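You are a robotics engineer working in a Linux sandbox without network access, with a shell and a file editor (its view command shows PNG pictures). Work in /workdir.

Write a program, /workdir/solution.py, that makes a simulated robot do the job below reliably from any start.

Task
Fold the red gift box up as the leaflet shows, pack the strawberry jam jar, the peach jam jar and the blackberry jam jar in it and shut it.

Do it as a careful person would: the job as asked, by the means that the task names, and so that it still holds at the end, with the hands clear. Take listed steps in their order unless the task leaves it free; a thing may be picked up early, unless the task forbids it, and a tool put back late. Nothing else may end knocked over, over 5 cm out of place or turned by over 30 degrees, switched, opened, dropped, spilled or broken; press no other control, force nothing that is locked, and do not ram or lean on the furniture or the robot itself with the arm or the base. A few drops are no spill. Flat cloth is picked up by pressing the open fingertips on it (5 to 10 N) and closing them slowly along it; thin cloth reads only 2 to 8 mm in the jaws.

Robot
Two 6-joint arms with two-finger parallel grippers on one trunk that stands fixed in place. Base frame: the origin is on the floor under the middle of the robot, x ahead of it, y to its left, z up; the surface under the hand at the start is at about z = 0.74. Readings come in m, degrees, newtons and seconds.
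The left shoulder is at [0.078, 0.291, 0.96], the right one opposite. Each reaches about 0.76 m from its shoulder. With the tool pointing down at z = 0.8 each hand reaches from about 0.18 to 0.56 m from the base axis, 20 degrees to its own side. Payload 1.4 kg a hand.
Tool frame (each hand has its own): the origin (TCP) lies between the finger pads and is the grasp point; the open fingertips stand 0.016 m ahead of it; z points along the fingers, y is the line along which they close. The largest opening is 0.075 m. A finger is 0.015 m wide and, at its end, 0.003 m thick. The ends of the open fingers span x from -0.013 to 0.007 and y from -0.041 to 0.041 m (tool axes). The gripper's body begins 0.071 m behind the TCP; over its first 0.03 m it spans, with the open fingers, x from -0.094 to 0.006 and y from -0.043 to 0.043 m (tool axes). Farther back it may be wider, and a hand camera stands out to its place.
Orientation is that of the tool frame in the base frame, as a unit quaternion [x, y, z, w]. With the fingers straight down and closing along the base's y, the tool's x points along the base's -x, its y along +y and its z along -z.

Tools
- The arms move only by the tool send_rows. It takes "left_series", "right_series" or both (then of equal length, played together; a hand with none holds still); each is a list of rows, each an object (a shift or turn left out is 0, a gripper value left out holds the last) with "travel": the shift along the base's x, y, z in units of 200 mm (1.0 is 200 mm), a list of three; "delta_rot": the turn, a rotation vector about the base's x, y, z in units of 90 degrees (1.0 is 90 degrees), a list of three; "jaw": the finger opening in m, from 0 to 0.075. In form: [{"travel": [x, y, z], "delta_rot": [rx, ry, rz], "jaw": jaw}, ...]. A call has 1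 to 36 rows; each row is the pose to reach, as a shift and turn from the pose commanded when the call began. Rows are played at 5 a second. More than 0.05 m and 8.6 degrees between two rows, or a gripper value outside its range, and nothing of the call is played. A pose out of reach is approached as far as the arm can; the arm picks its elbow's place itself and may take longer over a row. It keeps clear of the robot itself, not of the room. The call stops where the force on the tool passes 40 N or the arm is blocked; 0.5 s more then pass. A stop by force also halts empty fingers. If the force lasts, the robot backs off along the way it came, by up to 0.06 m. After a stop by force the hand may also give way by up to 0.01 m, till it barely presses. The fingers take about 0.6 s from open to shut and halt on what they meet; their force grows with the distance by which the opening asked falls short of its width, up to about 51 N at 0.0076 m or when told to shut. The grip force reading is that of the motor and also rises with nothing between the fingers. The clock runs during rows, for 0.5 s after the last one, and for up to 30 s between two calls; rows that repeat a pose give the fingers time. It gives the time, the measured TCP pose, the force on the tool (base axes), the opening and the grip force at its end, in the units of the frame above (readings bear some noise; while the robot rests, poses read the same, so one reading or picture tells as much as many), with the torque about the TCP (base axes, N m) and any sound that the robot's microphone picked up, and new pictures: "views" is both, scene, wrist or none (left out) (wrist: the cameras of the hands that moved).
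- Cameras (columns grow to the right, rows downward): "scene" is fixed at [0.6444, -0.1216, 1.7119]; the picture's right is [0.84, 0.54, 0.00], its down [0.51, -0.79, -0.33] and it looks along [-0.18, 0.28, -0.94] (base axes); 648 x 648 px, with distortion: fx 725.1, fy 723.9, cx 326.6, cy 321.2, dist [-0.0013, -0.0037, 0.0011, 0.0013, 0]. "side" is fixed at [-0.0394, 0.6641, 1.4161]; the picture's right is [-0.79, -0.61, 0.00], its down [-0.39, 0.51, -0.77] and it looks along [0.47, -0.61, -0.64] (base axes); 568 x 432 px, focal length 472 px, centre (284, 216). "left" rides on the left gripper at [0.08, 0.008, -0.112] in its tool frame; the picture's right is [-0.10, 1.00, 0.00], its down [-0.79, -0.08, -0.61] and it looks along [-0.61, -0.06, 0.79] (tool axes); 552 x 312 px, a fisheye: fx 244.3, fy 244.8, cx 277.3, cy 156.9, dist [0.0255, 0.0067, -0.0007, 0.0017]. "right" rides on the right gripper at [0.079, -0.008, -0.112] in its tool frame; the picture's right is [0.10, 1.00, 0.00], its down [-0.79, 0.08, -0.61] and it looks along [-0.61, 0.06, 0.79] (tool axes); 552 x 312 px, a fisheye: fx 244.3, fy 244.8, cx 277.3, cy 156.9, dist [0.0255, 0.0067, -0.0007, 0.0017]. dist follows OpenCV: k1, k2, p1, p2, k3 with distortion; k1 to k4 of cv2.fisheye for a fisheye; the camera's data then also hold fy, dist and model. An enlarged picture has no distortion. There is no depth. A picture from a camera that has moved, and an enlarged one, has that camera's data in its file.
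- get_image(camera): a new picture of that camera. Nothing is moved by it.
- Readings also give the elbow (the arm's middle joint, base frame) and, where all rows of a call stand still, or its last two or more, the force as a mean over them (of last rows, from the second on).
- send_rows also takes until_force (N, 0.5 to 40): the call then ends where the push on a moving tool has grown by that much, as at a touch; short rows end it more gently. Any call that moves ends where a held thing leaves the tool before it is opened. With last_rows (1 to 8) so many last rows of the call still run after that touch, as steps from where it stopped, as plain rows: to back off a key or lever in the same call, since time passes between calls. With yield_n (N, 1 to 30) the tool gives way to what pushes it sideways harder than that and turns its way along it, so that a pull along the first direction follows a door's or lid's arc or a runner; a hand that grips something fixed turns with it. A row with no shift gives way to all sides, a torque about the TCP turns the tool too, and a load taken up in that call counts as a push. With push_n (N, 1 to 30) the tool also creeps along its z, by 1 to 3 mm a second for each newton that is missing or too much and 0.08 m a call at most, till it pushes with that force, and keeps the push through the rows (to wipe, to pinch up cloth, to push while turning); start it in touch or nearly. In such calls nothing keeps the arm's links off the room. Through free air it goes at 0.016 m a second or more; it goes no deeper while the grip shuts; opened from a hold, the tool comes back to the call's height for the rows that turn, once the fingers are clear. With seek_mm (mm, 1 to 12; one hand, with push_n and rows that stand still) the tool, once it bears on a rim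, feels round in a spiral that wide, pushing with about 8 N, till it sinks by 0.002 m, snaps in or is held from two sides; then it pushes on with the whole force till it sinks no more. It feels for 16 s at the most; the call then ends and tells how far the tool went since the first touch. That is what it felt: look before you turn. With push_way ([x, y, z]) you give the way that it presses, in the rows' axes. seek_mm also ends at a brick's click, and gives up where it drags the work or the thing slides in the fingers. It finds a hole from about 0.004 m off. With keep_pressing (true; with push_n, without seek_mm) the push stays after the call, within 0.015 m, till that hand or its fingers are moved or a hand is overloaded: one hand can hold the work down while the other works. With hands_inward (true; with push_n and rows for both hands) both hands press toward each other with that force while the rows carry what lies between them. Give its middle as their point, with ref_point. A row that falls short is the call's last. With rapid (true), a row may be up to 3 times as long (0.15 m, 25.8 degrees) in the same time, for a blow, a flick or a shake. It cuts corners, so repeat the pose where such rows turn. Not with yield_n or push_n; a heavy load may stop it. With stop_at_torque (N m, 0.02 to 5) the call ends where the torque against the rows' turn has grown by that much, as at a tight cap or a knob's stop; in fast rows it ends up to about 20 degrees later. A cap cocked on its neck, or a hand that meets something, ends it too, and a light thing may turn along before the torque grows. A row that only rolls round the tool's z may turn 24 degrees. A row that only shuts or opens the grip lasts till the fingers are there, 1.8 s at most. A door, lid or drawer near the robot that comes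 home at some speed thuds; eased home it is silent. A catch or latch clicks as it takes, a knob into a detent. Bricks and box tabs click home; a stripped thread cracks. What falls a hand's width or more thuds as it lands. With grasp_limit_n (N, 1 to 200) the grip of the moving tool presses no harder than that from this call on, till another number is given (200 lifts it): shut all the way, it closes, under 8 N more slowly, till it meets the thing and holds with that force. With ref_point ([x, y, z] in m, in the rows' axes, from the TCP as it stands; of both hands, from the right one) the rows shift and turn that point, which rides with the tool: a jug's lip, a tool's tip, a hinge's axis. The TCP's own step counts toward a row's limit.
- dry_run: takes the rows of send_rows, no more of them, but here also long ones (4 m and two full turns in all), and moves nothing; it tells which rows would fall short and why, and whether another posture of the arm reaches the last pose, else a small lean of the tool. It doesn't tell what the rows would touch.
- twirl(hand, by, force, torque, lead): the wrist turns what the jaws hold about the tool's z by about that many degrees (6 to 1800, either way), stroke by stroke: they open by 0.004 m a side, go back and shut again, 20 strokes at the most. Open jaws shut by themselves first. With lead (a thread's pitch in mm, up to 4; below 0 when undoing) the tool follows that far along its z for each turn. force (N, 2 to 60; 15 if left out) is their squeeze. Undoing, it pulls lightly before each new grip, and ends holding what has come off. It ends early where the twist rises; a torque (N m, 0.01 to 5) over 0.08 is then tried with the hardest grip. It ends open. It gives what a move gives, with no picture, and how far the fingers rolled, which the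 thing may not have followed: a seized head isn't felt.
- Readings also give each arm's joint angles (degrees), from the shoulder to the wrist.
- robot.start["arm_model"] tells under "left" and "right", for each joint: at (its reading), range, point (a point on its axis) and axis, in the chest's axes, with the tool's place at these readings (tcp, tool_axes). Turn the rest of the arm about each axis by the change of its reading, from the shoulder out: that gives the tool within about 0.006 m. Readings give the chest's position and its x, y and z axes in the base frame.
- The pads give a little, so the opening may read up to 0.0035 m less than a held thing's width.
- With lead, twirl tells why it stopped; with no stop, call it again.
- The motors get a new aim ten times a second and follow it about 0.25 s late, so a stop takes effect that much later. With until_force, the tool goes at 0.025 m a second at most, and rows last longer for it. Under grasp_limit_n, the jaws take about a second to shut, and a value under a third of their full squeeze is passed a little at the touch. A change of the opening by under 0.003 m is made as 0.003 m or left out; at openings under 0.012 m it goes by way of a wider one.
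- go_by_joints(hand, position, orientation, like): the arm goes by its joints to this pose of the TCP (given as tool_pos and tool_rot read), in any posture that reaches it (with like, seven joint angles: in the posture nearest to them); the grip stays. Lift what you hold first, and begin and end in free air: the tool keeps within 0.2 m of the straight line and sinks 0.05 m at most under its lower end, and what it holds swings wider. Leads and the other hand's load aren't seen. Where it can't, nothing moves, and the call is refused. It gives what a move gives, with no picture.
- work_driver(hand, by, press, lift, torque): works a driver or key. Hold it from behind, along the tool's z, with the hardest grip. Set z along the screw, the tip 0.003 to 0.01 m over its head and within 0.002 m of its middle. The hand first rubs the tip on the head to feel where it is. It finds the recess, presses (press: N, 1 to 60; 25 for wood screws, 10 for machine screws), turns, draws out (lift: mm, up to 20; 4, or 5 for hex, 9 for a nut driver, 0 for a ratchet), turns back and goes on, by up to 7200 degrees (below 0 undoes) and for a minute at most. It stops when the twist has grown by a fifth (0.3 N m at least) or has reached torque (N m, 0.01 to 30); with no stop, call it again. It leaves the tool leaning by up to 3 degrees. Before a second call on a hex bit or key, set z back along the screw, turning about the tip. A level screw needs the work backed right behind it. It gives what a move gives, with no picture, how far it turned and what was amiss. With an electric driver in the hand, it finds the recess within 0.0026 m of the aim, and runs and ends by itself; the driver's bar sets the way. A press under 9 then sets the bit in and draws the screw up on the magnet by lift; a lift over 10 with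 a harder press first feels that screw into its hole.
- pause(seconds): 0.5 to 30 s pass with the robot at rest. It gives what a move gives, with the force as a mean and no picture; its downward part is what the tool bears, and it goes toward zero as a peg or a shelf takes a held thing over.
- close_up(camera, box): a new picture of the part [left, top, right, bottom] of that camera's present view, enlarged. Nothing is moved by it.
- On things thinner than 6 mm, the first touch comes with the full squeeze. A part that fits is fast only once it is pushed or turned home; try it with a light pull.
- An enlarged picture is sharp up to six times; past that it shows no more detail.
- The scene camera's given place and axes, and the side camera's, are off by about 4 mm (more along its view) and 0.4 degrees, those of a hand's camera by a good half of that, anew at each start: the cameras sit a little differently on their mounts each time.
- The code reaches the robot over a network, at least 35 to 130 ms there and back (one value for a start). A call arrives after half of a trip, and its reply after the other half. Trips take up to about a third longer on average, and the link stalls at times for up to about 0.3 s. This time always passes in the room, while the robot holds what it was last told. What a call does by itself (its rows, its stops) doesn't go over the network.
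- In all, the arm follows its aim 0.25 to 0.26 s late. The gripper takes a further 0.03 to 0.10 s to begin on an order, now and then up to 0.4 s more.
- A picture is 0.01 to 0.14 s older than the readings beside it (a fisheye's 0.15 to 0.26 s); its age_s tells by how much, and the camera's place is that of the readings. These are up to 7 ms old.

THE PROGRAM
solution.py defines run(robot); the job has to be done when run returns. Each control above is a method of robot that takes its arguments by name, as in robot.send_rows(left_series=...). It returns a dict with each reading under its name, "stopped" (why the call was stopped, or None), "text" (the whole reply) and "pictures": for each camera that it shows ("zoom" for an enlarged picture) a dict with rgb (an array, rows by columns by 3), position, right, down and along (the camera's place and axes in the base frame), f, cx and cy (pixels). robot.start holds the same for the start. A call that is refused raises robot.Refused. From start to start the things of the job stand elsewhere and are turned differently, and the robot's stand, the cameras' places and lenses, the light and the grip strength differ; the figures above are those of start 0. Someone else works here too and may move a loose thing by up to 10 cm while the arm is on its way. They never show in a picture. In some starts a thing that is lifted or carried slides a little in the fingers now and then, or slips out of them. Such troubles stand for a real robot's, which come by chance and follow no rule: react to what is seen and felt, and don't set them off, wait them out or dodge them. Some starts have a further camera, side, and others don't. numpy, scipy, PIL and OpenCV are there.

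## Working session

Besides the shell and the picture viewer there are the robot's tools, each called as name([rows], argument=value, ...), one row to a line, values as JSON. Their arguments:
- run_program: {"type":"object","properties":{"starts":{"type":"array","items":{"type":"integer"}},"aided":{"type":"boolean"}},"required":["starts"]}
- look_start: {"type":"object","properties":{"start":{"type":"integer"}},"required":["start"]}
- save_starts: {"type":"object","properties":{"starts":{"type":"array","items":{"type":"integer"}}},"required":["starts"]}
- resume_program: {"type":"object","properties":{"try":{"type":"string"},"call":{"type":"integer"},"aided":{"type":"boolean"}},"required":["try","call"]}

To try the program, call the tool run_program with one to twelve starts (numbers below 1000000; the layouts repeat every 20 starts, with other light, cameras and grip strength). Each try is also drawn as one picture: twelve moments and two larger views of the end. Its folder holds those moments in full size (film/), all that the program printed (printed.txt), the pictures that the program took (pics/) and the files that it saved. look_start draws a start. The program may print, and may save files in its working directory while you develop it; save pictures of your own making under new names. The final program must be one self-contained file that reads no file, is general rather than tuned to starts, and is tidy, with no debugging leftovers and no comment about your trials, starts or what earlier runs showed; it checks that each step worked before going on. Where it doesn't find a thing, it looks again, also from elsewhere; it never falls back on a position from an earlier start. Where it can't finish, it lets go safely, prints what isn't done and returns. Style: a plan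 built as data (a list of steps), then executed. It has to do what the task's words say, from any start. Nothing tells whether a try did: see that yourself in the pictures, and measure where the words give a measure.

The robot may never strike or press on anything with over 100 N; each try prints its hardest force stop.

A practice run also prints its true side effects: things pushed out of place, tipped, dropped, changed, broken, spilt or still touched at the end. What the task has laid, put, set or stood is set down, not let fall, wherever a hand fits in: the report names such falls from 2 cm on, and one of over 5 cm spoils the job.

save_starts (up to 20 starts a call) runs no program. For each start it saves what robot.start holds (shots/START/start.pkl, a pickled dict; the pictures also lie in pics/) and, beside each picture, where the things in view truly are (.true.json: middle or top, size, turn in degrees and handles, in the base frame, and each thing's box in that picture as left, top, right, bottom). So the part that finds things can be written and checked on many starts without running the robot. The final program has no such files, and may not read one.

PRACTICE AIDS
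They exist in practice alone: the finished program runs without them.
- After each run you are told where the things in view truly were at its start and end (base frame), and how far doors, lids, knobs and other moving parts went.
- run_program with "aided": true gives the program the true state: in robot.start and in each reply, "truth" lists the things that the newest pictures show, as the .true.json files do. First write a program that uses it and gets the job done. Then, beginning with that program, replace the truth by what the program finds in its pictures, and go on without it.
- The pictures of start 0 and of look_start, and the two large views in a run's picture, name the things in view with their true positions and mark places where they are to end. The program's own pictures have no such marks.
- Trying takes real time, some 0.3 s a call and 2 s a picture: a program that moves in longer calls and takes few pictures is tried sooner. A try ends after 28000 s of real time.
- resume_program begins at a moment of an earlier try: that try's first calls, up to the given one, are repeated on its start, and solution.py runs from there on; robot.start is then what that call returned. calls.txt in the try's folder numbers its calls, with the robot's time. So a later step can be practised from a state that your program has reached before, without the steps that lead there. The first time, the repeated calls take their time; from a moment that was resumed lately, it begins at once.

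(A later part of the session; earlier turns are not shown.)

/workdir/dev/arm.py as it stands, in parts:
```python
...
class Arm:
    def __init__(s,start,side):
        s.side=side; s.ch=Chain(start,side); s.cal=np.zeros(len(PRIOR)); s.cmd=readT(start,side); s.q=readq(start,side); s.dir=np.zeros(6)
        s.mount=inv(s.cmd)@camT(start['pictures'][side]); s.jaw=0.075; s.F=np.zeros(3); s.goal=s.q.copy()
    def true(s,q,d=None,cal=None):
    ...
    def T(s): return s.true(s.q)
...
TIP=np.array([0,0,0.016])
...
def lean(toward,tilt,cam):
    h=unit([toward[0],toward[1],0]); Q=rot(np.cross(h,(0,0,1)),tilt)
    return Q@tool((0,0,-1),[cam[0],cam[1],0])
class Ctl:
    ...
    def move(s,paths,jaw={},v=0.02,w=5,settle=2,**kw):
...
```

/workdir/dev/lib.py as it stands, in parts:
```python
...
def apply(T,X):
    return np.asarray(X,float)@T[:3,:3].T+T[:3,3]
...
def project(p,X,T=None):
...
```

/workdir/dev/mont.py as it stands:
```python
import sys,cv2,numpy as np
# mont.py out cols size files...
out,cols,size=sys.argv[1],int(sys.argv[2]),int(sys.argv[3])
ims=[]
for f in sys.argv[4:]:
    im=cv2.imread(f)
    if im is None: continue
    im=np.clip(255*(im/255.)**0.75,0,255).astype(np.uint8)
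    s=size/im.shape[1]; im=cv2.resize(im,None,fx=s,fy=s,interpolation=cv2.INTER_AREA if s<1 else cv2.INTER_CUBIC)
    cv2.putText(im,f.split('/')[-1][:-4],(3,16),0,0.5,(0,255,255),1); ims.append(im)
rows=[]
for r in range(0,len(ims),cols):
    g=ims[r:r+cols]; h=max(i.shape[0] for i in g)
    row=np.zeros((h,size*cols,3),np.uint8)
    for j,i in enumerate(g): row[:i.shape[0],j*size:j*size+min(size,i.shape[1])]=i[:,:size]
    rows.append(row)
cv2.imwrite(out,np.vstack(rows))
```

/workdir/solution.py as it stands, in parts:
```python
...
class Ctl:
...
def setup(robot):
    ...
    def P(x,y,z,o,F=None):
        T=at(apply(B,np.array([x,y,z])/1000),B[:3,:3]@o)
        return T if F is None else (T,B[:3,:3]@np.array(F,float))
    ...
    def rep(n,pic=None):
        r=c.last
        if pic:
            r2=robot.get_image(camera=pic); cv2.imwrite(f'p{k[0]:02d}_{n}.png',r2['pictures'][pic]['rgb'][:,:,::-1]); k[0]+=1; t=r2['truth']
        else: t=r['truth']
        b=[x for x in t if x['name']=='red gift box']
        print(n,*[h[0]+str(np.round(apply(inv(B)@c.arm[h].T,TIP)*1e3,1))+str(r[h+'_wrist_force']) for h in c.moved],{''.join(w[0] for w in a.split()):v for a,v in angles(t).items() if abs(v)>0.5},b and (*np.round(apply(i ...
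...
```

run_program(starts=[10], aided=true)

```text
start 10: the program ran to its end; ended at 74 s after 37 calls; force stops 0; side effects: gift is still touched; picture: runs/014_start10/film.png
truly, at the start (base frame, m): red gift box middle [0.349, 0.135, 0.741], turned -94.0 degrees; strawberry jam jar middle [0.284, -0.252, 0.761], turned -77.0 degrees; red gift box inside top [0.353, 0.135, 0.743], turned -94.0 degrees; peach jam jar middle [0.357, -0.235, 0.761], turned -77.0 degrees; blackberry jam jar middle [0.43, -0.218, 0.761], turned -77.0 degrees; tasting jar tray middle [0.357, -0.235, 0.746], turned -77.0 degrees; red gift box front wall middle [0.274, 0.14, 0.741], turned to 0.0 degrees (shut 90.0, open 0.0); red gift box right front ear middle [0.268, 0.033, 0.741], turned to -0.0 degrees (shut 90.0, open 0.0); red gift box right outer wall middle [0.341, 0.015, 0.741], turned to -0.0 degrees (shut 90.0, open 0.0); red gift box right inner wall middle [0.336, -0.049, 0.741], turned to -0.0 degrees (shut 90.0, open 0.0); red gift box back wall middle [0.425, 0.13, 0.741], turned to -0.0 degrees (shut 90.0, open 0.0); red gift box right wall top middle [0.338, -0.017, 0.741], turned to -0.0 degrees (shut 90.0, open 0.0); red gift box right back ear middle [0.415, 0.022, 0.741], turned to 0.0 degrees (shut 90.0, open 0.0); red gift box left front ear middle [0.283, 0.247, 0.741], turned to -0.0 degrees (shut 90.0, open 0.0); red gift box left outer wall middle [0.358, 0.255, 0.741], turned to -0.0 degrees (shut 90.0, open 0.0); red gift box left back ear middle [0.43, 0.237, 0.741], turned to 0.0 degrees (shut 90.0, open 0.0)
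truly, at the end (base frame, m): red gift box middle [0.349, 0.135, 0.741], turned -94.0 degrees; strawberry jam jar middle [0.284, -0.252, 0.761], turned -77.0 degrees; red gift box inside top [0.353, 0.135, 0.743], turned -94.0 degrees; peach jam jar middle [0.357, -0.235, 0.761], turned -77.0 degrees; blackberry jam jar middle [0.43, -0.218, 0.761], turned -77.0 degrees; red gift box right wall top middle [0.339, -0.017, 0.742], turned to 1.2 degrees (shut 90.0, open 0.0); red gift box right inner wall middle [0.336, -0.048, 0.743], turned to 1.1 degrees (shut 90.0, open 0.0); red gift box right outer wall middle [0.341, 0.015, 0.742], turned to 0.3 degrees (shut 90.0, open 0.0); red gift box right back ear middle [0.416, 0.022, 0.742], turned to 0.0 degrees (shut 90.0, open 0.0); red gift box front wall middle [0.274, 0.14, 0.742], turned to 0.0 degrees (shut 90.0, open 0.0); red gift box left outer wall middle [0.358, 0.255, 0.742], turned to 0.0 degrees (shut 90.0, open 0.0); red gift box back wall middle [0.425, 0.13, 0.741], turned to 0.0 degrees (shut 90.0, open 0.0); red gift box left front ear middle [0.283, 0.247, 0.742], turned to 0.0 degrees (shut 90.0, open 0.0); red gift box left back ear middle [0.43, 0.237, 0.742], turned to 0.0 degrees (shut 90.0, open 0.0); red gift box right front ear middle [0.268, 0.033, 0.742], turned to 0.0 degrees (shut 90.0, open 0.0); red gift box left wall top middle [0.36, 0.287, 0.742], turned to -0.0 degrees (shut 90.0, open 0.0)
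truly, parts that move: red gift box front wall turns from 90 (shut) to 0 (open) degrees: 0 at the start, 0 to 0 on the way, 0 at the end; red gift box right front ear turns from 90 (shut) to 0 (open) degrees: -0 at the start, -0 to -0 on the way, 0 at the end; red gift box right outer wall turns from 90 (shut) to 0 (open) degrees: -0 at the start, -0 to 1.6 on the way, 0.3 at the end; red gift box right inner wall turns from 90 (shut) to 0 (open) degrees: -0 at the start, -0 to 1.1 on the way, 1.1 at the end; red gift box back wall turns from 90 (shut) to 0 (open) degrees: -0 at the start, -0 to -0 on the way, 0 at the end; red gift box right wall top turns from 90 (shut) to 0 (open) degrees: -0 at the start, -0 to 1.3 on the way, 1.2 at the end; red gift box right back ear turns from 90 (shut) to 0 (open) degrees: 0 at the start, 0 to 0 on the way, 0 at the end; red gift box left front ear turns from 90 (shut) to 0 (open) degrees: -0 at the start, -0 to -0 on the way, 0 at the end
r l[-31.   -3.1   4.1][-0.3, -0.6, 14.5] {} (-0.0, -0.0, 1.0, -94.0, 0)
down r[219.   18.5  -0.5][0.4, -2.4, 6.2] {} (-0.0, -0.0, 1.0, -94.0, 0)
edge r[211.2  19.1  -0.2][-4.8, -6.4, 4.0] {} (-0.0, -0.0, 1.0, -94.0, 0)
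up3 r[211.   19.3   1. ][-1.1, -5.2, -2.7] {} (-0.0, -0.0, 1.0, -94.0, 0)
up6 r[209.7  18.3   4.5][-2.1, -3.6, -2.2] {'row': 1.6} (-0.0, -0.0, 1.0, -94.0, 0)
up12 r[194.1  23.1  18.3][3.2, 1.5, -2.0] {'riw': 1.1, 'rwt': 1.3} (-0.0, -0.0, 1.0, -94.0, 0)
up12 r[198.7  19.5  17.8][-0.7, 0.8, 2.3] {'riw': 1.1, 'rwt': 1.3} (-0.0, -0.0, 1.0, -94.0, 0)
up12 r[200.7  20.   17.6][1.1, 0.4, 1.5] {'riw': 1.1, 'rwt': 1.3} (-0.0, -0.0, 1.0, -94.0, 0)
lifted r[200.7  20.   17.6][1.1, 0.4, 1.5] {'riw': 1.1, 'rwt': 1.3} (-0.0, -0.0, 1.0, -94.0, 0)
in200 r[200.1  20.5  10.6][-1.7, -1.7, 2.9] {'riw': 1.1, 'rwt': 1.3} (-0.0, -0.0, 1.0, -94.0, 0)
in185 r[185.7  19.1  10. ][-2.4, -1.5, 2.0] {'riw': 1.1, 'rwt': 1.3} (-0.0, -0.0, 1.0, -94.0, 0)
in160 r[159.4  20.   10. ][-1.8, -1.3, 3.3] {'riw': 1.1, 'rwt': 1.3} (-0.0, -0.0, 1.0, -94.0, 0)
in130 r[130.7  19.5  13.5][-2.0, -2.3, 2.4] {'rwt': 1.3, 'riw': 1.1} (-0.0, -0.0, 1.0, -94.0, 0)
in120 r[121.5  19.8  23.4][0.6, -0.6, -2.6] {'rwt': 1.3, 'riw': 1.1} (-0.0, -0.0, 1.0, -94.0, 0)
back r[150.9  17.    7.8][-0.8, 0.2, 1.8] {'rwt': 1.3, 'riw': 1.1} (-0.0, -0.0, 1.0, -94.0, 0)
in105 r[106.6  20.   27.6][0.2, -0.7, -3.0] {'rwt': 1.2, 'riw': 1.1} (-0.0, -0.0, 1.0, -94.0, 0)
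back r[150.2  19.2   9.3][0.1, 0.9, 2.2] {'rwt': 1.2, 'riw': 1.1} (-0.0, -0.0, 1.0, -94.0, 0)
in92 r[92.4 18.9 32.6][-0.9, -0.8, -2.1] {'rwt': 1.2, 'riw': 1.1} (-0.0, -0.0, 1.0, -94.0, 0)
back r[151.9  18.4   9.1][0.1, 0.2, 2.5] {'rwt': 1.2, 'riw': 1.1} (-0.0, -0.0, 1.0, -94.0, 0)
in75 r[76.7 18.4 33.1][-3.2, -1.9, 2.3] {'rwt': 1.2, 'riw': 1.1} (-0.0, -0.0, 1.0, -94.0, 0)
back r[150.5  18.4  10.8][-0.1, 0.9, 1.5] {'rwt': 1.2, 'riw': 1.1} (-0.0, -0.0, 1.0, -94.0, 0)
in60 r[61.6 18.2 27.2][-2.6, -2.5, 2.9] {'rwt': 1.2, 'riw': 1.1} (-0.0, -0.0, 1.0, -94.0, 0)
back r[149.7  18.    9.9][1.9, 1.6, -2.0] {'rwt': 1.2, 'riw': 1.1} (-0.0, -0.0, 1.0, -94.0, 0)
wait r[149.7  18.    9.9][1.9, 1.6, -2.0] {'rwt': 1.2, 'riw': 1.1} (-0.0, -0.0, 1.0, -94.0, 0)
```

```bash
cd /workdir; cat > dev/e3.py <<'E'
def run(robot):
    setup(robot)
    def zoom(n,cam,X,half):
        p=robot.get_image(camera=cam)['pictures'][cam]; u=project(p,X,c.arm[cam].T@c.arm[cam].mount)[0]
        z=robot.close_up(camera=cam,box=[int(u[0]-half),int(u[1]-half),int(u[0]+half),int(u[1]+half)])['pictures']['zoom']
        cv2.imwrite(n+'.png',z['rgb'][:,:,::-1]); pickle.dump((z,p,L.T,R.T,c.arm[cam].mount),open(n+'.pkl','wb')); print(n,z['rgb'].shape,z['f'],z['cx'],z['cy'],z['along'],p['along'])
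    oL=lean((1,0),0,(-1,0))
    c.move({'left':[P(-100,0,150,oL)]},jaw={'left':0},v=0.03)
    X,Y=190,90
    for jaw,cases in [(0,[('y',0),('y',15),('y',30),('y',45),('y',55),('y',-15),('x',10),('x',25),('x',45),('x',-10),('x',-25)])]:
        for ax,ln in cases:
            o=lean((-1,0),ln,(0,-1)) if ax=='y' else lean((-1,0),ln,(1,0))
            try:
                c.move({'right':[P(X,Y,30,o),P(X,Y,12,o)]},jaw={'right':jaw},v=0.02)
                c.move({'right':[P(X,Y,-1+(6*np.sin(np.radians(abs(ln))) if ax=='x' else 0),o,(0,0,-2))]},v=0.003,settle=4); rep(f'{ax}{ln}')
                if (ax,ln) in (('y',15),('y',45)): zoom(f'z{ax}{ln}','right',apply(R.T,TIP),26)
                c.move({'right':[P(X,Y,30,o)]},v=0.02)
            except SystemError: break
    # other hand looks at the tip
    o=lean((-1,0),45,(0,-1))
    c.move({'left':[P(-20,20,40,lean((1,0),25,(-1,0)))]},v=0.03)
    for k,(o,jaw) in enumerate([(lean((-1,0),30,(0,-1)),0),(lean((-1,0),30,(1,0)),0),(lean((-1,0),30,(1,0)),0.02)]):
        c.move({'right':[P(90,0,40,o)]},jaw={'right':jaw},v=0.02,settle=4)
        zoom(f'o{k}','left',apply(R.T,[-0.01,0,-0.01]),50)
    zoom('own','right',apply(R.T,[0,0,0.0]),40)
E
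cat dev/lib.py dev/arm.py dev/head.py dev/e3.py > solution.py
```

```text
(no output)
```

run_program(starts=[10], aided=true)

```text
start 10: the program crashed; ended at 11 s after 4 calls; force stops 0; side effects: none; picture: runs/015_start10/film.png
truly, at the start (base frame, m): red gift box middle [0.349, 0.135, 0.741], turned -94.0 degrees; strawberry jam jar middle [0.284, -0.252, 0.761], turned -77.0 degrees; red gift box inside top [0.353, 0.135, 0.743], turned -94.0 degrees; peach jam jar middle [0.357, -0.235, 0.761], turned -77.0 degrees; blackberry jam jar middle [0.43, -0.218, 0.761], turned -77.0 degrees; tasting jar tray middle [0.357, -0.235, 0.746], turned -77.0 degrees; red gift box front wall middle [0.274, 0.14, 0.741], turned to 0.0 degrees (shut 90.0, open 0.0); red gift box right front ear middle [0.268, 0.033, 0.741], turned to -0.0 degrees (shut 90.0, open 0.0); red gift box right outer wall middle [0.341, 0.015, 0.741], turned to -0.0 degrees (shut 90.0, open 0.0); red gift box right inner wall middle [0.336, -0.049, 0.741], turned to -0.0 degrees (shut 90.0, open 0.0); red gift box back wall middle [0.425, 0.13, 0.741], turned to -0.0 degrees (shut 90.0, open 0.0); red gift box right wall top middle [0.338, -0.017, 0.741], turned to -0.0 degrees (shut 90.0, open 0.0); red gift box right back ear middle [0.415, 0.022, 0.741], turned to 0.0 degrees (shut 90.0, open 0.0); red gift box left front ear middle [0.283, 0.247, 0.741], turned to -0.0 degrees (shut 90.0, open 0.0); red gift box left outer wall middle [0.358, 0.255, 0.741], turned to -0.0 degrees (shut 90.0, open 0.0); red gift box left back ear middle [0.43, 0.237, 0.741], turned to 0.0 degrees (shut 90.0, open 0.0)
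truly, at the end (base frame, m): red gift box middle [0.349, 0.135, 0.741], turned -94.0 degrees; strawberry jam jar middle [0.284, -0.252, 0.761], turned -77.0 degrees; red gift box inside top [0.353, 0.135, 0.743], turned -94.0 degrees; peach jam jar middle [0.357, -0.235, 0.761], turned -77.0 degrees; blackberry jam jar middle [0.43, -0.218, 0.761], turned -77.0 degrees; red gift box right inner wall middle [0.336, -0.049, 0.741], turned to -0.0 degrees (shut 90.0, open 0.0); red gift box right back ear middle [0.415, 0.022, 0.741], turned to 0.0 degrees (shut 90.0, open 0.0); red gift box right wall top middle [0.338, -0.017, 0.741], turned to -0.0 degrees (shut 90.0, open 0.0); red gift box right outer wall middle [0.341, 0.015, 0.741], turned to -0.0 degrees (shut 90.0, open 0.0); red gift box right lid wing middle [0.491, 0.024, 0.741], turned to 0.0 degrees (shut 90.0, open 0.0); red gift box left outer wall middle [0.358, 0.255, 0.741], turned to -0.0 degrees (shut 90.0, open 0.0); red gift box left wall top middle [0.36, 0.287, 0.741], turned to -0.0 degrees (shut 90.0, open 0.0); red gift box left front ear middle [0.283, 0.247, 0.741], turned to -0.0 degrees (shut 90.0, open 0.0); red gift box left back ear middle [0.43, 0.237, 0.741], turned to 0.0 degrees (shut 90.0, open 0.0); red gift box right front ear middle [0.268, 0.033, 0.741], turned to -0.0 degrees (shut 90.0, open 0.0); tasting jar tray middle [0.357, -0.235, 0.746], turned -77.0 degrees
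truly, parts that move: red gift box front wall turns from 90 (shut) to 0 (open) degrees: 0 at the start, 0 to 0 on the way, 0 at the end; red gift box right front ear turns from 90 (shut) to 0 (open) degrees: -0 at the start, -0 to -0 on the way, -0 at the end; red gift box right outer wall turns from 90 (shut) to 0 (open) degrees: -0 at the start, -0 to -0 on the way, -0 at the end; red gift box right inner wall turns from 90 (shut) to 0 (open) degrees: -0 at the start, -0 to -0 on the way, -0 at the end; red gift box back wall turns from 90 (shut) to 0 (open) degrees: -0 at the start, -0 to -0 on the way, -0 at the end; red gift box right wall top turns from 90 (shut) to 0 (open) degrees: -0 at the start, -0 to -0 on the way, -0 at the end; red gift box right back ear turns from 90 (shut) to 0 (open) degrees: 0 at the start, 0 to 0 on the way, 0 at the end; red gift box left front ear turns from 90 (shut) to 0 (open) degrees: -0 at the start, -0 to -0 on the way, -0 at the end
y0 r[193.2  85.9  -1.9][-3.5, -2.2, 6.8] {} (-0.0, -0.0, 1.0, -94.0, 0)
Traceback (most recent call last):
  File "solution.py", line 201, in run
    c.move({'right':[P(X,Y,30,o)]},v=0.02)
    ~~~~~~^^^^^^^^^^^^^^^^^^^^^^^^^^^^^^^^
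  File "solution.py", line 161, in move
    r=s.robot.send_rows(**{h+'_series':[row(s.arm[h].cmd,T,s.arm[h].jaw) for T,*_ in P[h][i:i+36]] for h in P},**(kw if i+36>=n else {}))
Refused: row 1 steps farther than a row can; nothing moved
```

```bash
cd /workdir; d=$(ls -d runs/*|tail -1); python3 dev/mont.py /tmp/a.png 3 450 $d/z*.png $d/own.png $d/o[0-2].png
```

```text
[ WARN:0@0.006] global loadsave.cpp:275 findDecoder imread_('runs/015_start10/z*.png'): can't open/read file: check file path/integrity
[ WARN:0@0.006] global loadsave.cpp:275 findDecoder imread_('runs/015_start10/own.png'): can't open/read file: check file path/integrity
[ WARN:0@0.006] global loadsave.cpp:275 findDecoder imread_('runs/015_start10/o[0-2].png'): can't open/read file: check file path/integrity
Traceback (most recent call last):
  File "/workdir/dev/mont.py", line 17, in <module>
    cv2.imwrite(out,np.vstack(rows))
                    ~~~~~~~~~^^^^^^
ValueError: need at least one array to concatenate
```

View /tmp/a.png

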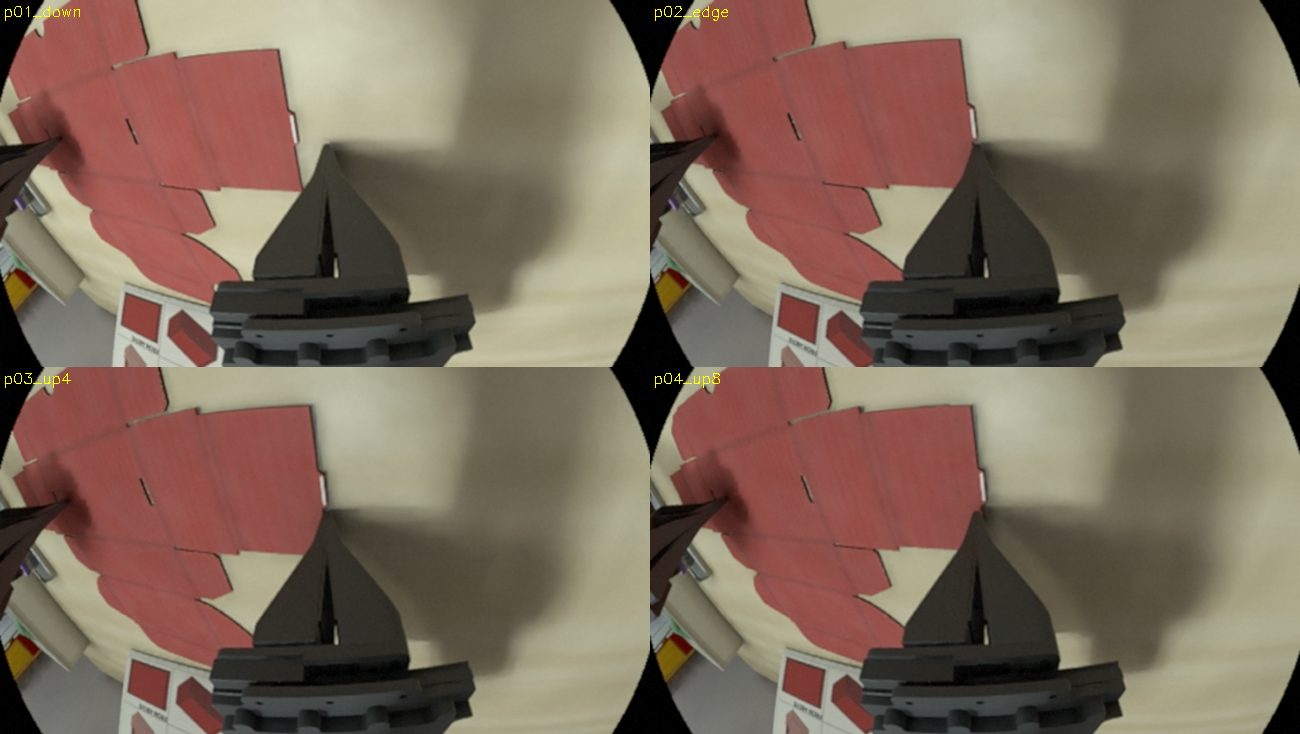

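```bash
cd /workdir; ls; ls dev; cat dev/lib.py
```

```text
dev
pics
runs
shots
solution.py
start0
arm.py
cal10.pkl
e1.py
e2.py
e3.py
head.py
lib.py
mont.py
ortho.png
import numpy as np, cv2, pickle
from scipy.spatial.transform import Rotation as Rot
from scipy.optimize import least_squares
np.set_printoptions(precision=4,suppress=True,linewidth=200)
TABLE=0.74
def unit(v):
    v=np.asarray(v,float); return v/np.linalg.norm(v)
def rot(axis,deg):
    a=np.radians(deg); x,y,z=axis
    K=np.array([[0,-z,y],[z,0,-x],[-y,x,0.]])
    return np.eye(3)+np.sin(a)*K+(1-np.cos(a))*K@K
def pose(R=np.eye(3),p=(0,0,0)):
    T=np.eye(4); T[:3,:3]=R; T[:3,3]=p; return T
def apply(T,X):
    return np.asarray(X,float)@T[:3,:3].T+T[:3,3]
inv=np.linalg.inv
def rvec(R): return Rot.from_matrix(R).as_rotvec()
def rmat(v): return Rot.from_rotvec(v).as_matrix()
class Chain:
    def __init__(s,start,side):
        m=start['arm_model'][side]; k=[0,1,3,4,5,6]
        C=np.array(start['chest axes']).T; c=np.array(start['chest position'])
        s.q0=np.array(m['at'])[k]; s.lim=np.array(m['range'])[k]
        s.pt=np.array(m['point'])[k]@C.T+c; s.ax=np.array([unit(C@a) for a in np.array(m['axis'])[k]])
        s.T0=pose(Rot.from_matrix(C@np.array(m['tool_axes']).T).as_matrix(),C@m['tcp']+c)
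    def fk(s,q,full=False):
        R=np.eye(3); p=np.zeros(3); P=[];A=[]
        for pt,ax,d in zip(s.pt,s.ax,q-s.q0):
            P.append(R@pt+p); A.append(R@ax)
            Q=rot(ax,d); p=p+R@(pt-Q@pt); R=R@Q
        T=pose(R,p)@s.T0
        return (T,np.array(P),np.array(A)) if full else T
    def jac(s,q):
        T,P,A=s.fk(q,True)
        return T,np.vstack([np.cross(A,T[:3,3]-P).T,A.T])
    def ik(s,G,q=None,n=40):
        q=np.array(s.q0 if q is None else q,float)
        W=np.array([1,1,1,.2,.2,.2])
        for _ in range(n):
            T,J=s.jac(q); e=np.r_[G[:3,3]-T[:3,3],rvec(G[:3,:3]@T[:3,:3].T)]*W
            if np.linalg.norm(e)<2e-5: break
            J=J*W[:,None]; d=np.degrees(np.linalg.solve(J.T@J+1e-5*np.eye(6),J.T@e))
            q=np.clip(q+d*min(1,25/max(abs(d))),s.lim[:,0],s.lim[:,1])
        return q,np.linalg.norm(e)
def tool(z,x):
    z=unit(z); x=unit(np.asarray(x,float)-z*(z@x)); return np.c_[x,np.cross(z,x),z]
def readT(r,side): return pose(Rot.from_quat(r[side+'_tool_rot']).as_matrix(),r[side+'_tool_pos'])
def readq(r,side): return np.array(r[side+'_joint angles'])[[0,1,3,4,5,6]]
def camT(p): return pose(Rot.from_matrix(np.c_[p['right'],p['down'],p['along']]).as_matrix(),p['position'])
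def project(p,X,T=None):
    T=camT(p) if T is None else T
    d=(np.atleast_2d(X)-T[:3,3])@T[:3,:3]; k=p.get('dist')
    if p.get('model')=='fisheye':
        r=np.hypot(d[:,0],d[:,1])+1e-12; t=np.arctan2(r,d[:,2]); t2=t*t
        xy=d[:,:2]*(t*(1+t2*(k[0]+t2*(k[1]+t2*(k[2]+t2*k[3]))))/r)[:,None]
    else:
        xy=d[:,:2]/np.maximum(d[:,2:],1e-3)
        if k is not None:
            x,y=xy.T; r2=np.minimum(x*x+y*y,2); g=1+r2*(k[0]+r2*k[1])
            xy=np.c_[x*g+2*k[2]*x*y+k[3]*(r2+2*x*x),y*g+k[2]*(r2+2*y*y)+2*k[3]*x*y]
    return xy*[p['f'],p.get('fy',p['f'])]+[p['cx'],p['cy']]
HALF=np.array([(0,245.2),(52.4,245.2),(61.3,243.6),(68.3,238.8),(73,231.8),(74.6,223),(74.6,194.6),(80,194.4),(80,187.2),(127.9,170.2),(127.9,145.2),(120,134.5),(112,125.5),(103.5,117.8),(95.5,112.2),(87,108.6),(80,107.2),(80,104.7),(87.6,104.6),(87.8,102.2),(104.6,101.1),(129.4,86.5),(129.4,53.9),(125.4,49.8),(88,49.8),(88,47),(90.7,46.8),(96,47.8),(149.3,47.8),(149.3,43.7),(155.7,43.7),(211,40.7),(211,10),(214,8.2),(214,-8.2),(211,-10),(211,-40.7),(155.7,-43.7),(149.3,-43.7),(149.3,-47.8),(96,-47.8),(90.7,-46.8),(88,-47),(88,-49.8),(125.4,-49.8),(129.4,-53.9),(129.4,-86.5),(104.6,-101.1),(87.8,-102.2),(87.6,-104.2),(11,-104.2),(9.3,-99),(5.4,-95),(0,-93.4)])/1000
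OUT=np.vstack([HALF,(HALF*[-1,1])[-2:0:-1]])
def boxT(truth):
    b=[t for t in truth if t['name']=='red gift box'][0]
    return pose(rot((0,0,1),b['yaw']),[b['centre'][0],b['centre'][1],TABLE])
def angles(truth):
    return {t['name'][13:]:t['now'] for t in truth if 'now' in t}
def between(A,B,t):
    return pose(rmat(t*rvec(B[:3,:3]@A[:3,:3].T))@A[:3,:3],A[:3,3]+t*(B[:3,3]-A[:3,3]))
def steps(A,B,v=0.03,w=7):
    n=int(np.ceil(max(np.linalg.norm(B[:3,3]-A[:3,3])/v,np.degrees(np.linalg.norm(rvec(B[:3,:3]@A[:3,:3].T)))/w,1e-6)))
    return [between(A,B,(i+1)/n) for i in range(n)]
def row(C,T,jaw=None):
    r={'travel':list((T[:3,3]-C[:3,3])/0.2),'delta_rot':list(rvec(T[:3,:3]@C[:3,:3].T)/(np.pi/2))}
    if jaw is not None: r['jaw']=float(jaw)
    return r
def strip(r): return {k:v for k,v in r.items() if k!='pictures'}
def outline_samples(step=0.004,z=0.0012):
    P=[];D=[]
    for a,b in zip(OUT,np.roll(OUT,-1,0)):
        L=np.linalg.norm(b-a)
        if L<0.007: continue
        n=max(1,int((L-0.003)/step))
        for t in (np.arange(n)+0.5)/n:
            X=a+(b-a)*(0.0015+t*(L-0.003))/L
            if 0.044<abs(X[1])<0.052 and 0.085<abs(X[0])<0.131: continue
            P.append([*X,z]); D.append([*(b-a)/L,0])
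    return np.array(P),np.array(D)
def twist(x): return pose(rmat(x[3:6]),x[:3])
def gauss_newton(f,x,scale,prior,n=5,x0=0):
    x=np.array(x,float); prior=np.asarray(prior,float)
    for _ in range(n):
        r=f(x); J=np.array([(f(x+d)-r)/1e-5 for d in np.eye(len(x))*1e-5]).T
        w=1/(1+(r/scale)**2)/scale**2
        H=J.T@(J*w[:,None])+np.diag(prior**-2)
        x=x-np.linalg.solve(H,J.T@(w*r)+(x-x0)/prior**2)
    return x,f(x),inv(H)
def gravity(T,P,A):
    c=np.array([(P[1]+P[2])/2,(P[2]+P[3])/2,(P[3]+P[4])/2,P[5],apply(T,[-0.035,0,-0.11])]); m=np.array([1.47,0.98,0.47,0.4,0.7])*9.81
    out=np.zeros(6)
    for j in range(1,6):
        s=(m[j-1:,None]*(c[j-1:]-P[j])).sum(0); out[j]=A[j][1]*s[0]-A[j][0]*s[1]
    return out
```

```bash
cd /workdir; cat dev/arm.py; cat dev/head.py; cat dev/e2.py; cat dev/e3.py; ls /tmp/*.py; cat /tmp/an2.py
```

```text
PRIOR=np.r_[[.008]*3,[.02]*3,[.035]*6,np.radians([.08,.1,.8,.8,.8]),np.radians([.15]*6),[.002]*3,[.015]*3]
KP=np.array([80,80,80,10,10,10.])
class Arm:
    def __init__(s,start,side):
        s.side=side; s.ch=Chain(start,side); s.cal=np.zeros(len(PRIOR)); s.cmd=readT(start,side); s.q=readq(start,side); s.dir=np.zeros(6)
        s.mount=inv(s.cmd)@camT(start['pictures'][side]); s.jaw=0.075; s.F=np.zeros(3); s.goal=s.q.copy()
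    def true(s,q,d=None,cal=None):
        c=s.cal if cal is None else cal; d=s.dir if d is None else d
        g=gravity(*s.ch.fk(q,True))-[0,8,5,0,0,0]
        T=s.ch.fk(q+np.degrees(c[6:12]+np.r_[0,c[12:17]*g[1:]]+c[17:23]*d))
        o=pose(p=s.ch.pt[0])
        return o@twist(c[:6])@inv(o)@T@twist(c[23:29])
    def solve(s,G,q,d=None):
        for _ in range(3):
            q,e=s.ch.ik(G@inv(s.true(q,d))@s.ch.fk(q),q)
        return q,e
    def band(s,q):
        g=abs(gravity(*s.ch.fk(q,True)))
        return np.array([.35,.1,.1,.43,.54,.68])+g*[0,.125,.185,.78,.9,.7]
    def plan(s,poses):
        q=s.goal; d=s.dir.copy(); out=[]
        for G,F in poses:
            n,e=s.solve(G,q,d)
            if e>1e-3: print('IK miss',s.side,e,n)
            d=np.clip(d+(n-q)/0.12,-1,1); q=n
            T,J=s.ch.jac(q); tau=J.T@np.r_[F,np.cross(T[:3,:3]@TIP,F)]
            out.append((s.ch.fk(q+d*s.band(q)+np.degrees(tau/KP)),q,d,F))
        return out
    def update(s,r):
        s.q=s.ch.ik(readT(r,s.side),readq(r,s.side),4)[0]
    @property
    def T(s): return s.true(s.q)
    @property
    def aim(s): return s.true(s.goal)
TIP=np.array([0,0,0.016])
def at(tip,R,pt=TIP): return pose(R,np.asarray(tip)-R@pt)
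def lean(toward,tilt,cam):
    h=unit([toward[0],toward[1],0]); Q=rot(np.cross(h,(0,0,1)),tilt)
    return Q@tool((0,0,-1),[cam[0],cam[1],0])
class Ctl:
    def __init__(s,robot):
        s.robot=robot; s.arm={h:Arm(robot.start,h) for h in ('left','right')}; s.last=robot.start
    def move(s,paths,jaw={},v=0.02,w=5,settle=2,**kw):
        P={}
        for h,W in paths.items():
            a=s.arm[h]; T=a.aim; seq=[]
            F0=a.F
            for G in W:
                G,F=G if isinstance(G,tuple) else (G,np.zeros(3))
                S=steps(T,G,v,w); S+=[G]*(int(np.linalg.norm(F-F0)/2.5)-len(S))
                seq+=[(X,F0+(F-F0)*(i+1)/len(S)) for i,X in enumerate(S)]; T=G; F0=np.array(F,float)
            P[h]=seq
        n=max(map(len,P.values()))+settle
        P={h:s.arm[h].plan(seq+[seq[-1]]*(n-len(seq))) for h,seq in P.items()}
        for h in jaw: s.arm[h].jaw=jaw[h]
        for i in range(0,n,36):
            r=s.robot.send_rows(**{h+'_series':[row(s.arm[h].cmd,T,s.arm[h].jaw) for T,*_ in P[h][i:i+36]] for h in P},**(kw if i+36>=n else {}))
            for h in P:
                a=s.arm[h]; a.cmd,a.goal,a.dir,a.F=P[h][i:i+36][-1]
            for a in s.arm.values(): a.update(r)
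            odd=[k for k in r if 'out of reach' in k]
            if r['stopped'] or odd: print('ODD',r['stopped'],[r[k] for k in odd]); raise SystemError('odd')
        s.last=r; s.moved=list(paths)
        return r
def setup(robot):
    global c,B,RB,L,R,P,rep
    c=Ctl(robot); cal=pickle.load(open('/workdir/dev/cal10.pkl','rb'))
    for h in cal: c.arm[h].cal=cal[h]
    B=boxT(robot.start['truth']); RB=B[:3,:3]; L,R=c.arm['left'],c.arm['right']
    def P(x,y,z,o,F=None):
        T=at(apply(B,np.array([x,y,z])/1000),B[:3,:3]@o)
        return T if F is None else (T,B[:3,:3]@np.array(F,float))
    k=[0]
    def rep(n,pic=None):
        r=c.last
        if pic:
            r2=robot.get_image(camera=pic); cv2.imwrite(f'p{k[0]:02d}_{n}.png',r2['pictures'][pic]['rgb'][:,:,::-1]); k[0]+=1; t=r2['truth']
        else: t=r['truth']
        b=[x for x in t if x['name']=='red gift box']
        print(n,*[h[0]+str(np.round(apply(inv(B)@c.arm[h].T,TIP)*1e3,1))+str(r[h+'_wrist_force']) for h in c.moved],{''.join(w[0] for w in a.split()):v for a,v in angles(t).items() if abs(v)>0.5},b and (*np.round(apply(inv(B),b[0]['centre'])*1e3).tolist(),b[0]['yaw'],b[0]['tilt']))
def run(robot):
    setup(robot); log=[]
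    oL=lean((1,0),15,(-1,0)); o=lambda ln:lean((-1,0),ln,(0,-1))
    c.move({'left':[P(-30,0,100,oL),P(-30,0,20,oL)]},jaw={'left':0},v=0.03)
    c.move({'right':[P(216,20,100,o(20)),P(216,20,12,o(20))]},jaw={'right':0},v=0.03)
    c.move({'left':[P(-30,0,3,oL),P(-30,0,3,oL,(0,0,-9))]},v=0.005); rep('r','scene')
    f=-4
    c.move({'right':[P(216,20,-1,o(20))]},v=0.002); rep('down')
    c.move({'right':[P(211,20,0,o(20),(-2,0,-0.5)),P(210,20,0,o(20),(f,0,-0.5))]},v=0.001); rep('edge')
    for x,z,ln in ((210,3,20),(210,6,20),(209,12,30),(209,12,45),(209,12,55)):
        c.move({'right':[P(x,20,z,o(ln),(f,0,0))]},v=0.002,w=2); rep(f'up{z}')
    rep('lifted','right')
    for x,z in ((200,10),(185,10),(160,10),(130,15)):
        c.move({'right':[P(x,20,z,o(55))]},v=0.003); rep(f'in{x}','right')
    for x,z in ((120,25),(105,30),(92,35),(75,35),(60,30)):
        c.move({'right':[P(x,20,z,o(55))]},v=0.005); rep(f'in{x}','right')
        c.move({'right':[P(150,20,12,o(55))]},v=0.008); rep('back')
    robot.pause(seconds=5); rep('wait','scene')
def run(robot):
    setup(robot)
    def zoom(n,cam,X,half):
        p=robot.get_image(camera=cam)['pictures'][cam]; u=project(p,X,c.arm[cam].T@c.arm[cam].mount)[0]
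        z=robot.close_up(camera=cam,box=[int(u[0]-half),int(u[1]-half),int(u[0]+half),int(u[1]+half)])['pictures']['zoom']
        cv2.imwrite(n+'.png',z['rgb'][:,:,::-1]); pickle.dump((z,p,L.T,R.T,c.arm[cam].mount),open(n+'.pkl','wb')); print(n,z['rgb'].shape,z['f'],z['cx'],z['cy'],z['along'],p['along'])
    oL=lean((1,0),0,(-1,0))
    c.move({'left':[P(-100,0,150,oL)]},jaw={'left':0},v=0.03)
    X,Y=190,90
    for jaw,cases in [(0,[('y',0),('y',15),('y',30),('y',45),('y',55),('y',-15),('x',10),('x',25),('x',45),('x',-10),('x',-25)])]:
        for ax,ln in cases:
            o=lean((-1,0),ln,(0,-1)) if ax=='y' else lean((-1,0),ln,(1,0))
            try:
                c.move({'right':[P(X,Y,30,o),P(X,Y,12,o)]},jaw={'right':jaw},v=0.02)
                c.move({'right':[P(X,Y,-1+(6*np.sin(np.radians(abs(ln))) if ax=='x' else 0),o,(0,0,-2))]},v=0.003,settle=4); rep(f'{ax}{ln}')
                if (ax,ln) in (('y',15),('y',45)): zoom(f'z{ax}{ln}','right',apply(R.T,TIP),26)
                c.move({'right':[P(X,Y,30,o)]},v=0.02)
            except SystemError: break
    # other hand looks at the tip
    o=lean((-1,0),45,(0,-1))
    c.move({'left':[P(-20,20,40,lean((1,0),25,(-1,0)))]},v=0.03)
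    for k,(o,jaw) in enumerate([(lean((-1,0),30,(0,-1)),0),(lean((-1,0),30,(1,0)),0),(lean((-1,0),30,(1,0)),0.02)]):
        c.move({'right':[P(90,0,40,o)]},jaw={'right':jaw},v=0.02,settle=4)
        zoom(f'o{k}','left',apply(R.T,[-0.01,0,-0.01]),50)
    zoom('own','right',apply(R.T,[0,0,0.0]),40)
/tmp/an.py
/tmp/an2.py
/tmp/an3.py
/tmp/an4.py
/tmp/an5.py
/tmp/cal.py
import sys; sys.path.insert(0,'/workdir/dev')
from lib import *
start,log=pickle.load(open('/workdir/runs/004_start10/log.pkl','rb'))
print(log[2][3]['taken'],log[2][3]['text'])
B=boxT(start['truth'])
P,D=outline_samples(); Pw=apply(B,P); Dw=D@B[:3,:3].T; Nw=np.cross([0,0,1],Dw)  # outward (outline is clockwise)
def fit(p):
    im=cv2.GaussianBlur(p['rgb'].astype('f4'),(0,0),0.7)
    T0=camT(p); T=T0.copy()
    for rng in [30,20,12,6,3,3]:
        u=project(p,Pw,T); t=project(p,Pw+Dw*1e-3,T)-u; t/=np.linalg.norm(t,axis=1)[:,None]; n=np.c_[-t[:,1],t[:,0]]
        n*=np.sign(np.sum(n*(project(p,Pw+Nw*1e-3,T)-u),1))[:,None]
        s=np.arange(-rng-3,rng+3.01,0.5); S=(u[:,None]+n[:,None]*s[None,:,None]).astype('f4')
        c=cv2.remap(im,S[...,0],S[...,1],cv2.INTER_LINEAR)
        red=(c[...,0]-c[...,1])/(c[...,0]+c[...,1]+10); tab=(c[...,1]-c[...,2])/(c[...,1]+c[...,2]+10)
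        a=c[:,:-12]; b=c[:,12:]; G=c[...,1]
        ok=(red[:,:-12]>0.25)&(red[:,12:]<0.2)&(tab[:,12:]>0.04)&(b[...,1]>1.4*a[...,1])
        g=(G[:,7:-5]-G[:,5:-7])/(b[...,1]+5)
        sc=np.where(ok,g*(1-0.3*abs(s[6:-6])/rng),0); k=sc.argmax(1); I=np.arange(len(k))
        good=(sc[I,k]>0.08)&(k>0)&(k<sc.shape[1]-1)&(((Pw-T[:3,3])@T[:3,2])>0.01)
        k=np.clip(k,1,sc.shape[1]-2)
        d=s[6:-6][k]+0.25*(g[I,k-1]-g[I,k+1])/np.minimum(g[I,k-1]-2*g[I,k]+g[I,k+1],-1e-6)
        good&=abs(d-s[6:-6][k])<1
        if good.sum()<30: return None
        m=(u+n*d[:,None])[good]; ng=n[good]
        f=lambda x: np.sum((project(p,Pw[good],T0@twist(x))-m)*ng,1)
        E=inv(T0)@T
        x,res,cov=gauss_newton(f,np.r_[E[:3,3],rvec(E[:3,:3])],rng/5,[.01]*3+[.06]*3); T=T0@twist(x)
    return T,good.sum(),np.median(abs(res)),np.sqrt(np.diag(cov)),m
out=[];k=0
np.set_printoptions(precision=1,suppress=True,linewidth=200)
for i,(h,kind,C,r,p) in enumerate(log):
    if kind!='pic': continue
    rr=log[i-1][3]; o=fit(p)
    if o is None: continue
    T,n,med,sd,m=o; Tr=readT(rr,h); Tt=T@inv(camT(p))@Tr
    if k%3==0: print(h,n,round(med,2),'dp',(Tt[:3,3]-Tr[:3,3])*1e3,'drot',np.degrees(rvec(Tt[:3,:3]@Tr[:3,:3].T)),'sd',sd[:3]*1e3)
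    out.append((h,C,rr,Tt,n,med,sd,inv(Tr)@camT(p)))
    if k%8==0:
        im=cv2.resize(p['rgb'][:,:,::-1],None,fx=2,fy=2)
        for u in project(p,Pw,T): cv2.circle(im,tuple((u*2+.5).astype(int)),1,(0,255,0),-1)
        cv2.imwrite(f'/tmp/f{k//8}.png',im)
    k+=1
pickle.dump(out,open('/tmp/fit10.pkl','wb')); print(len(out)); np.set_printoptions(precision=4); print(out[0][-1],out[-1][-1])
```

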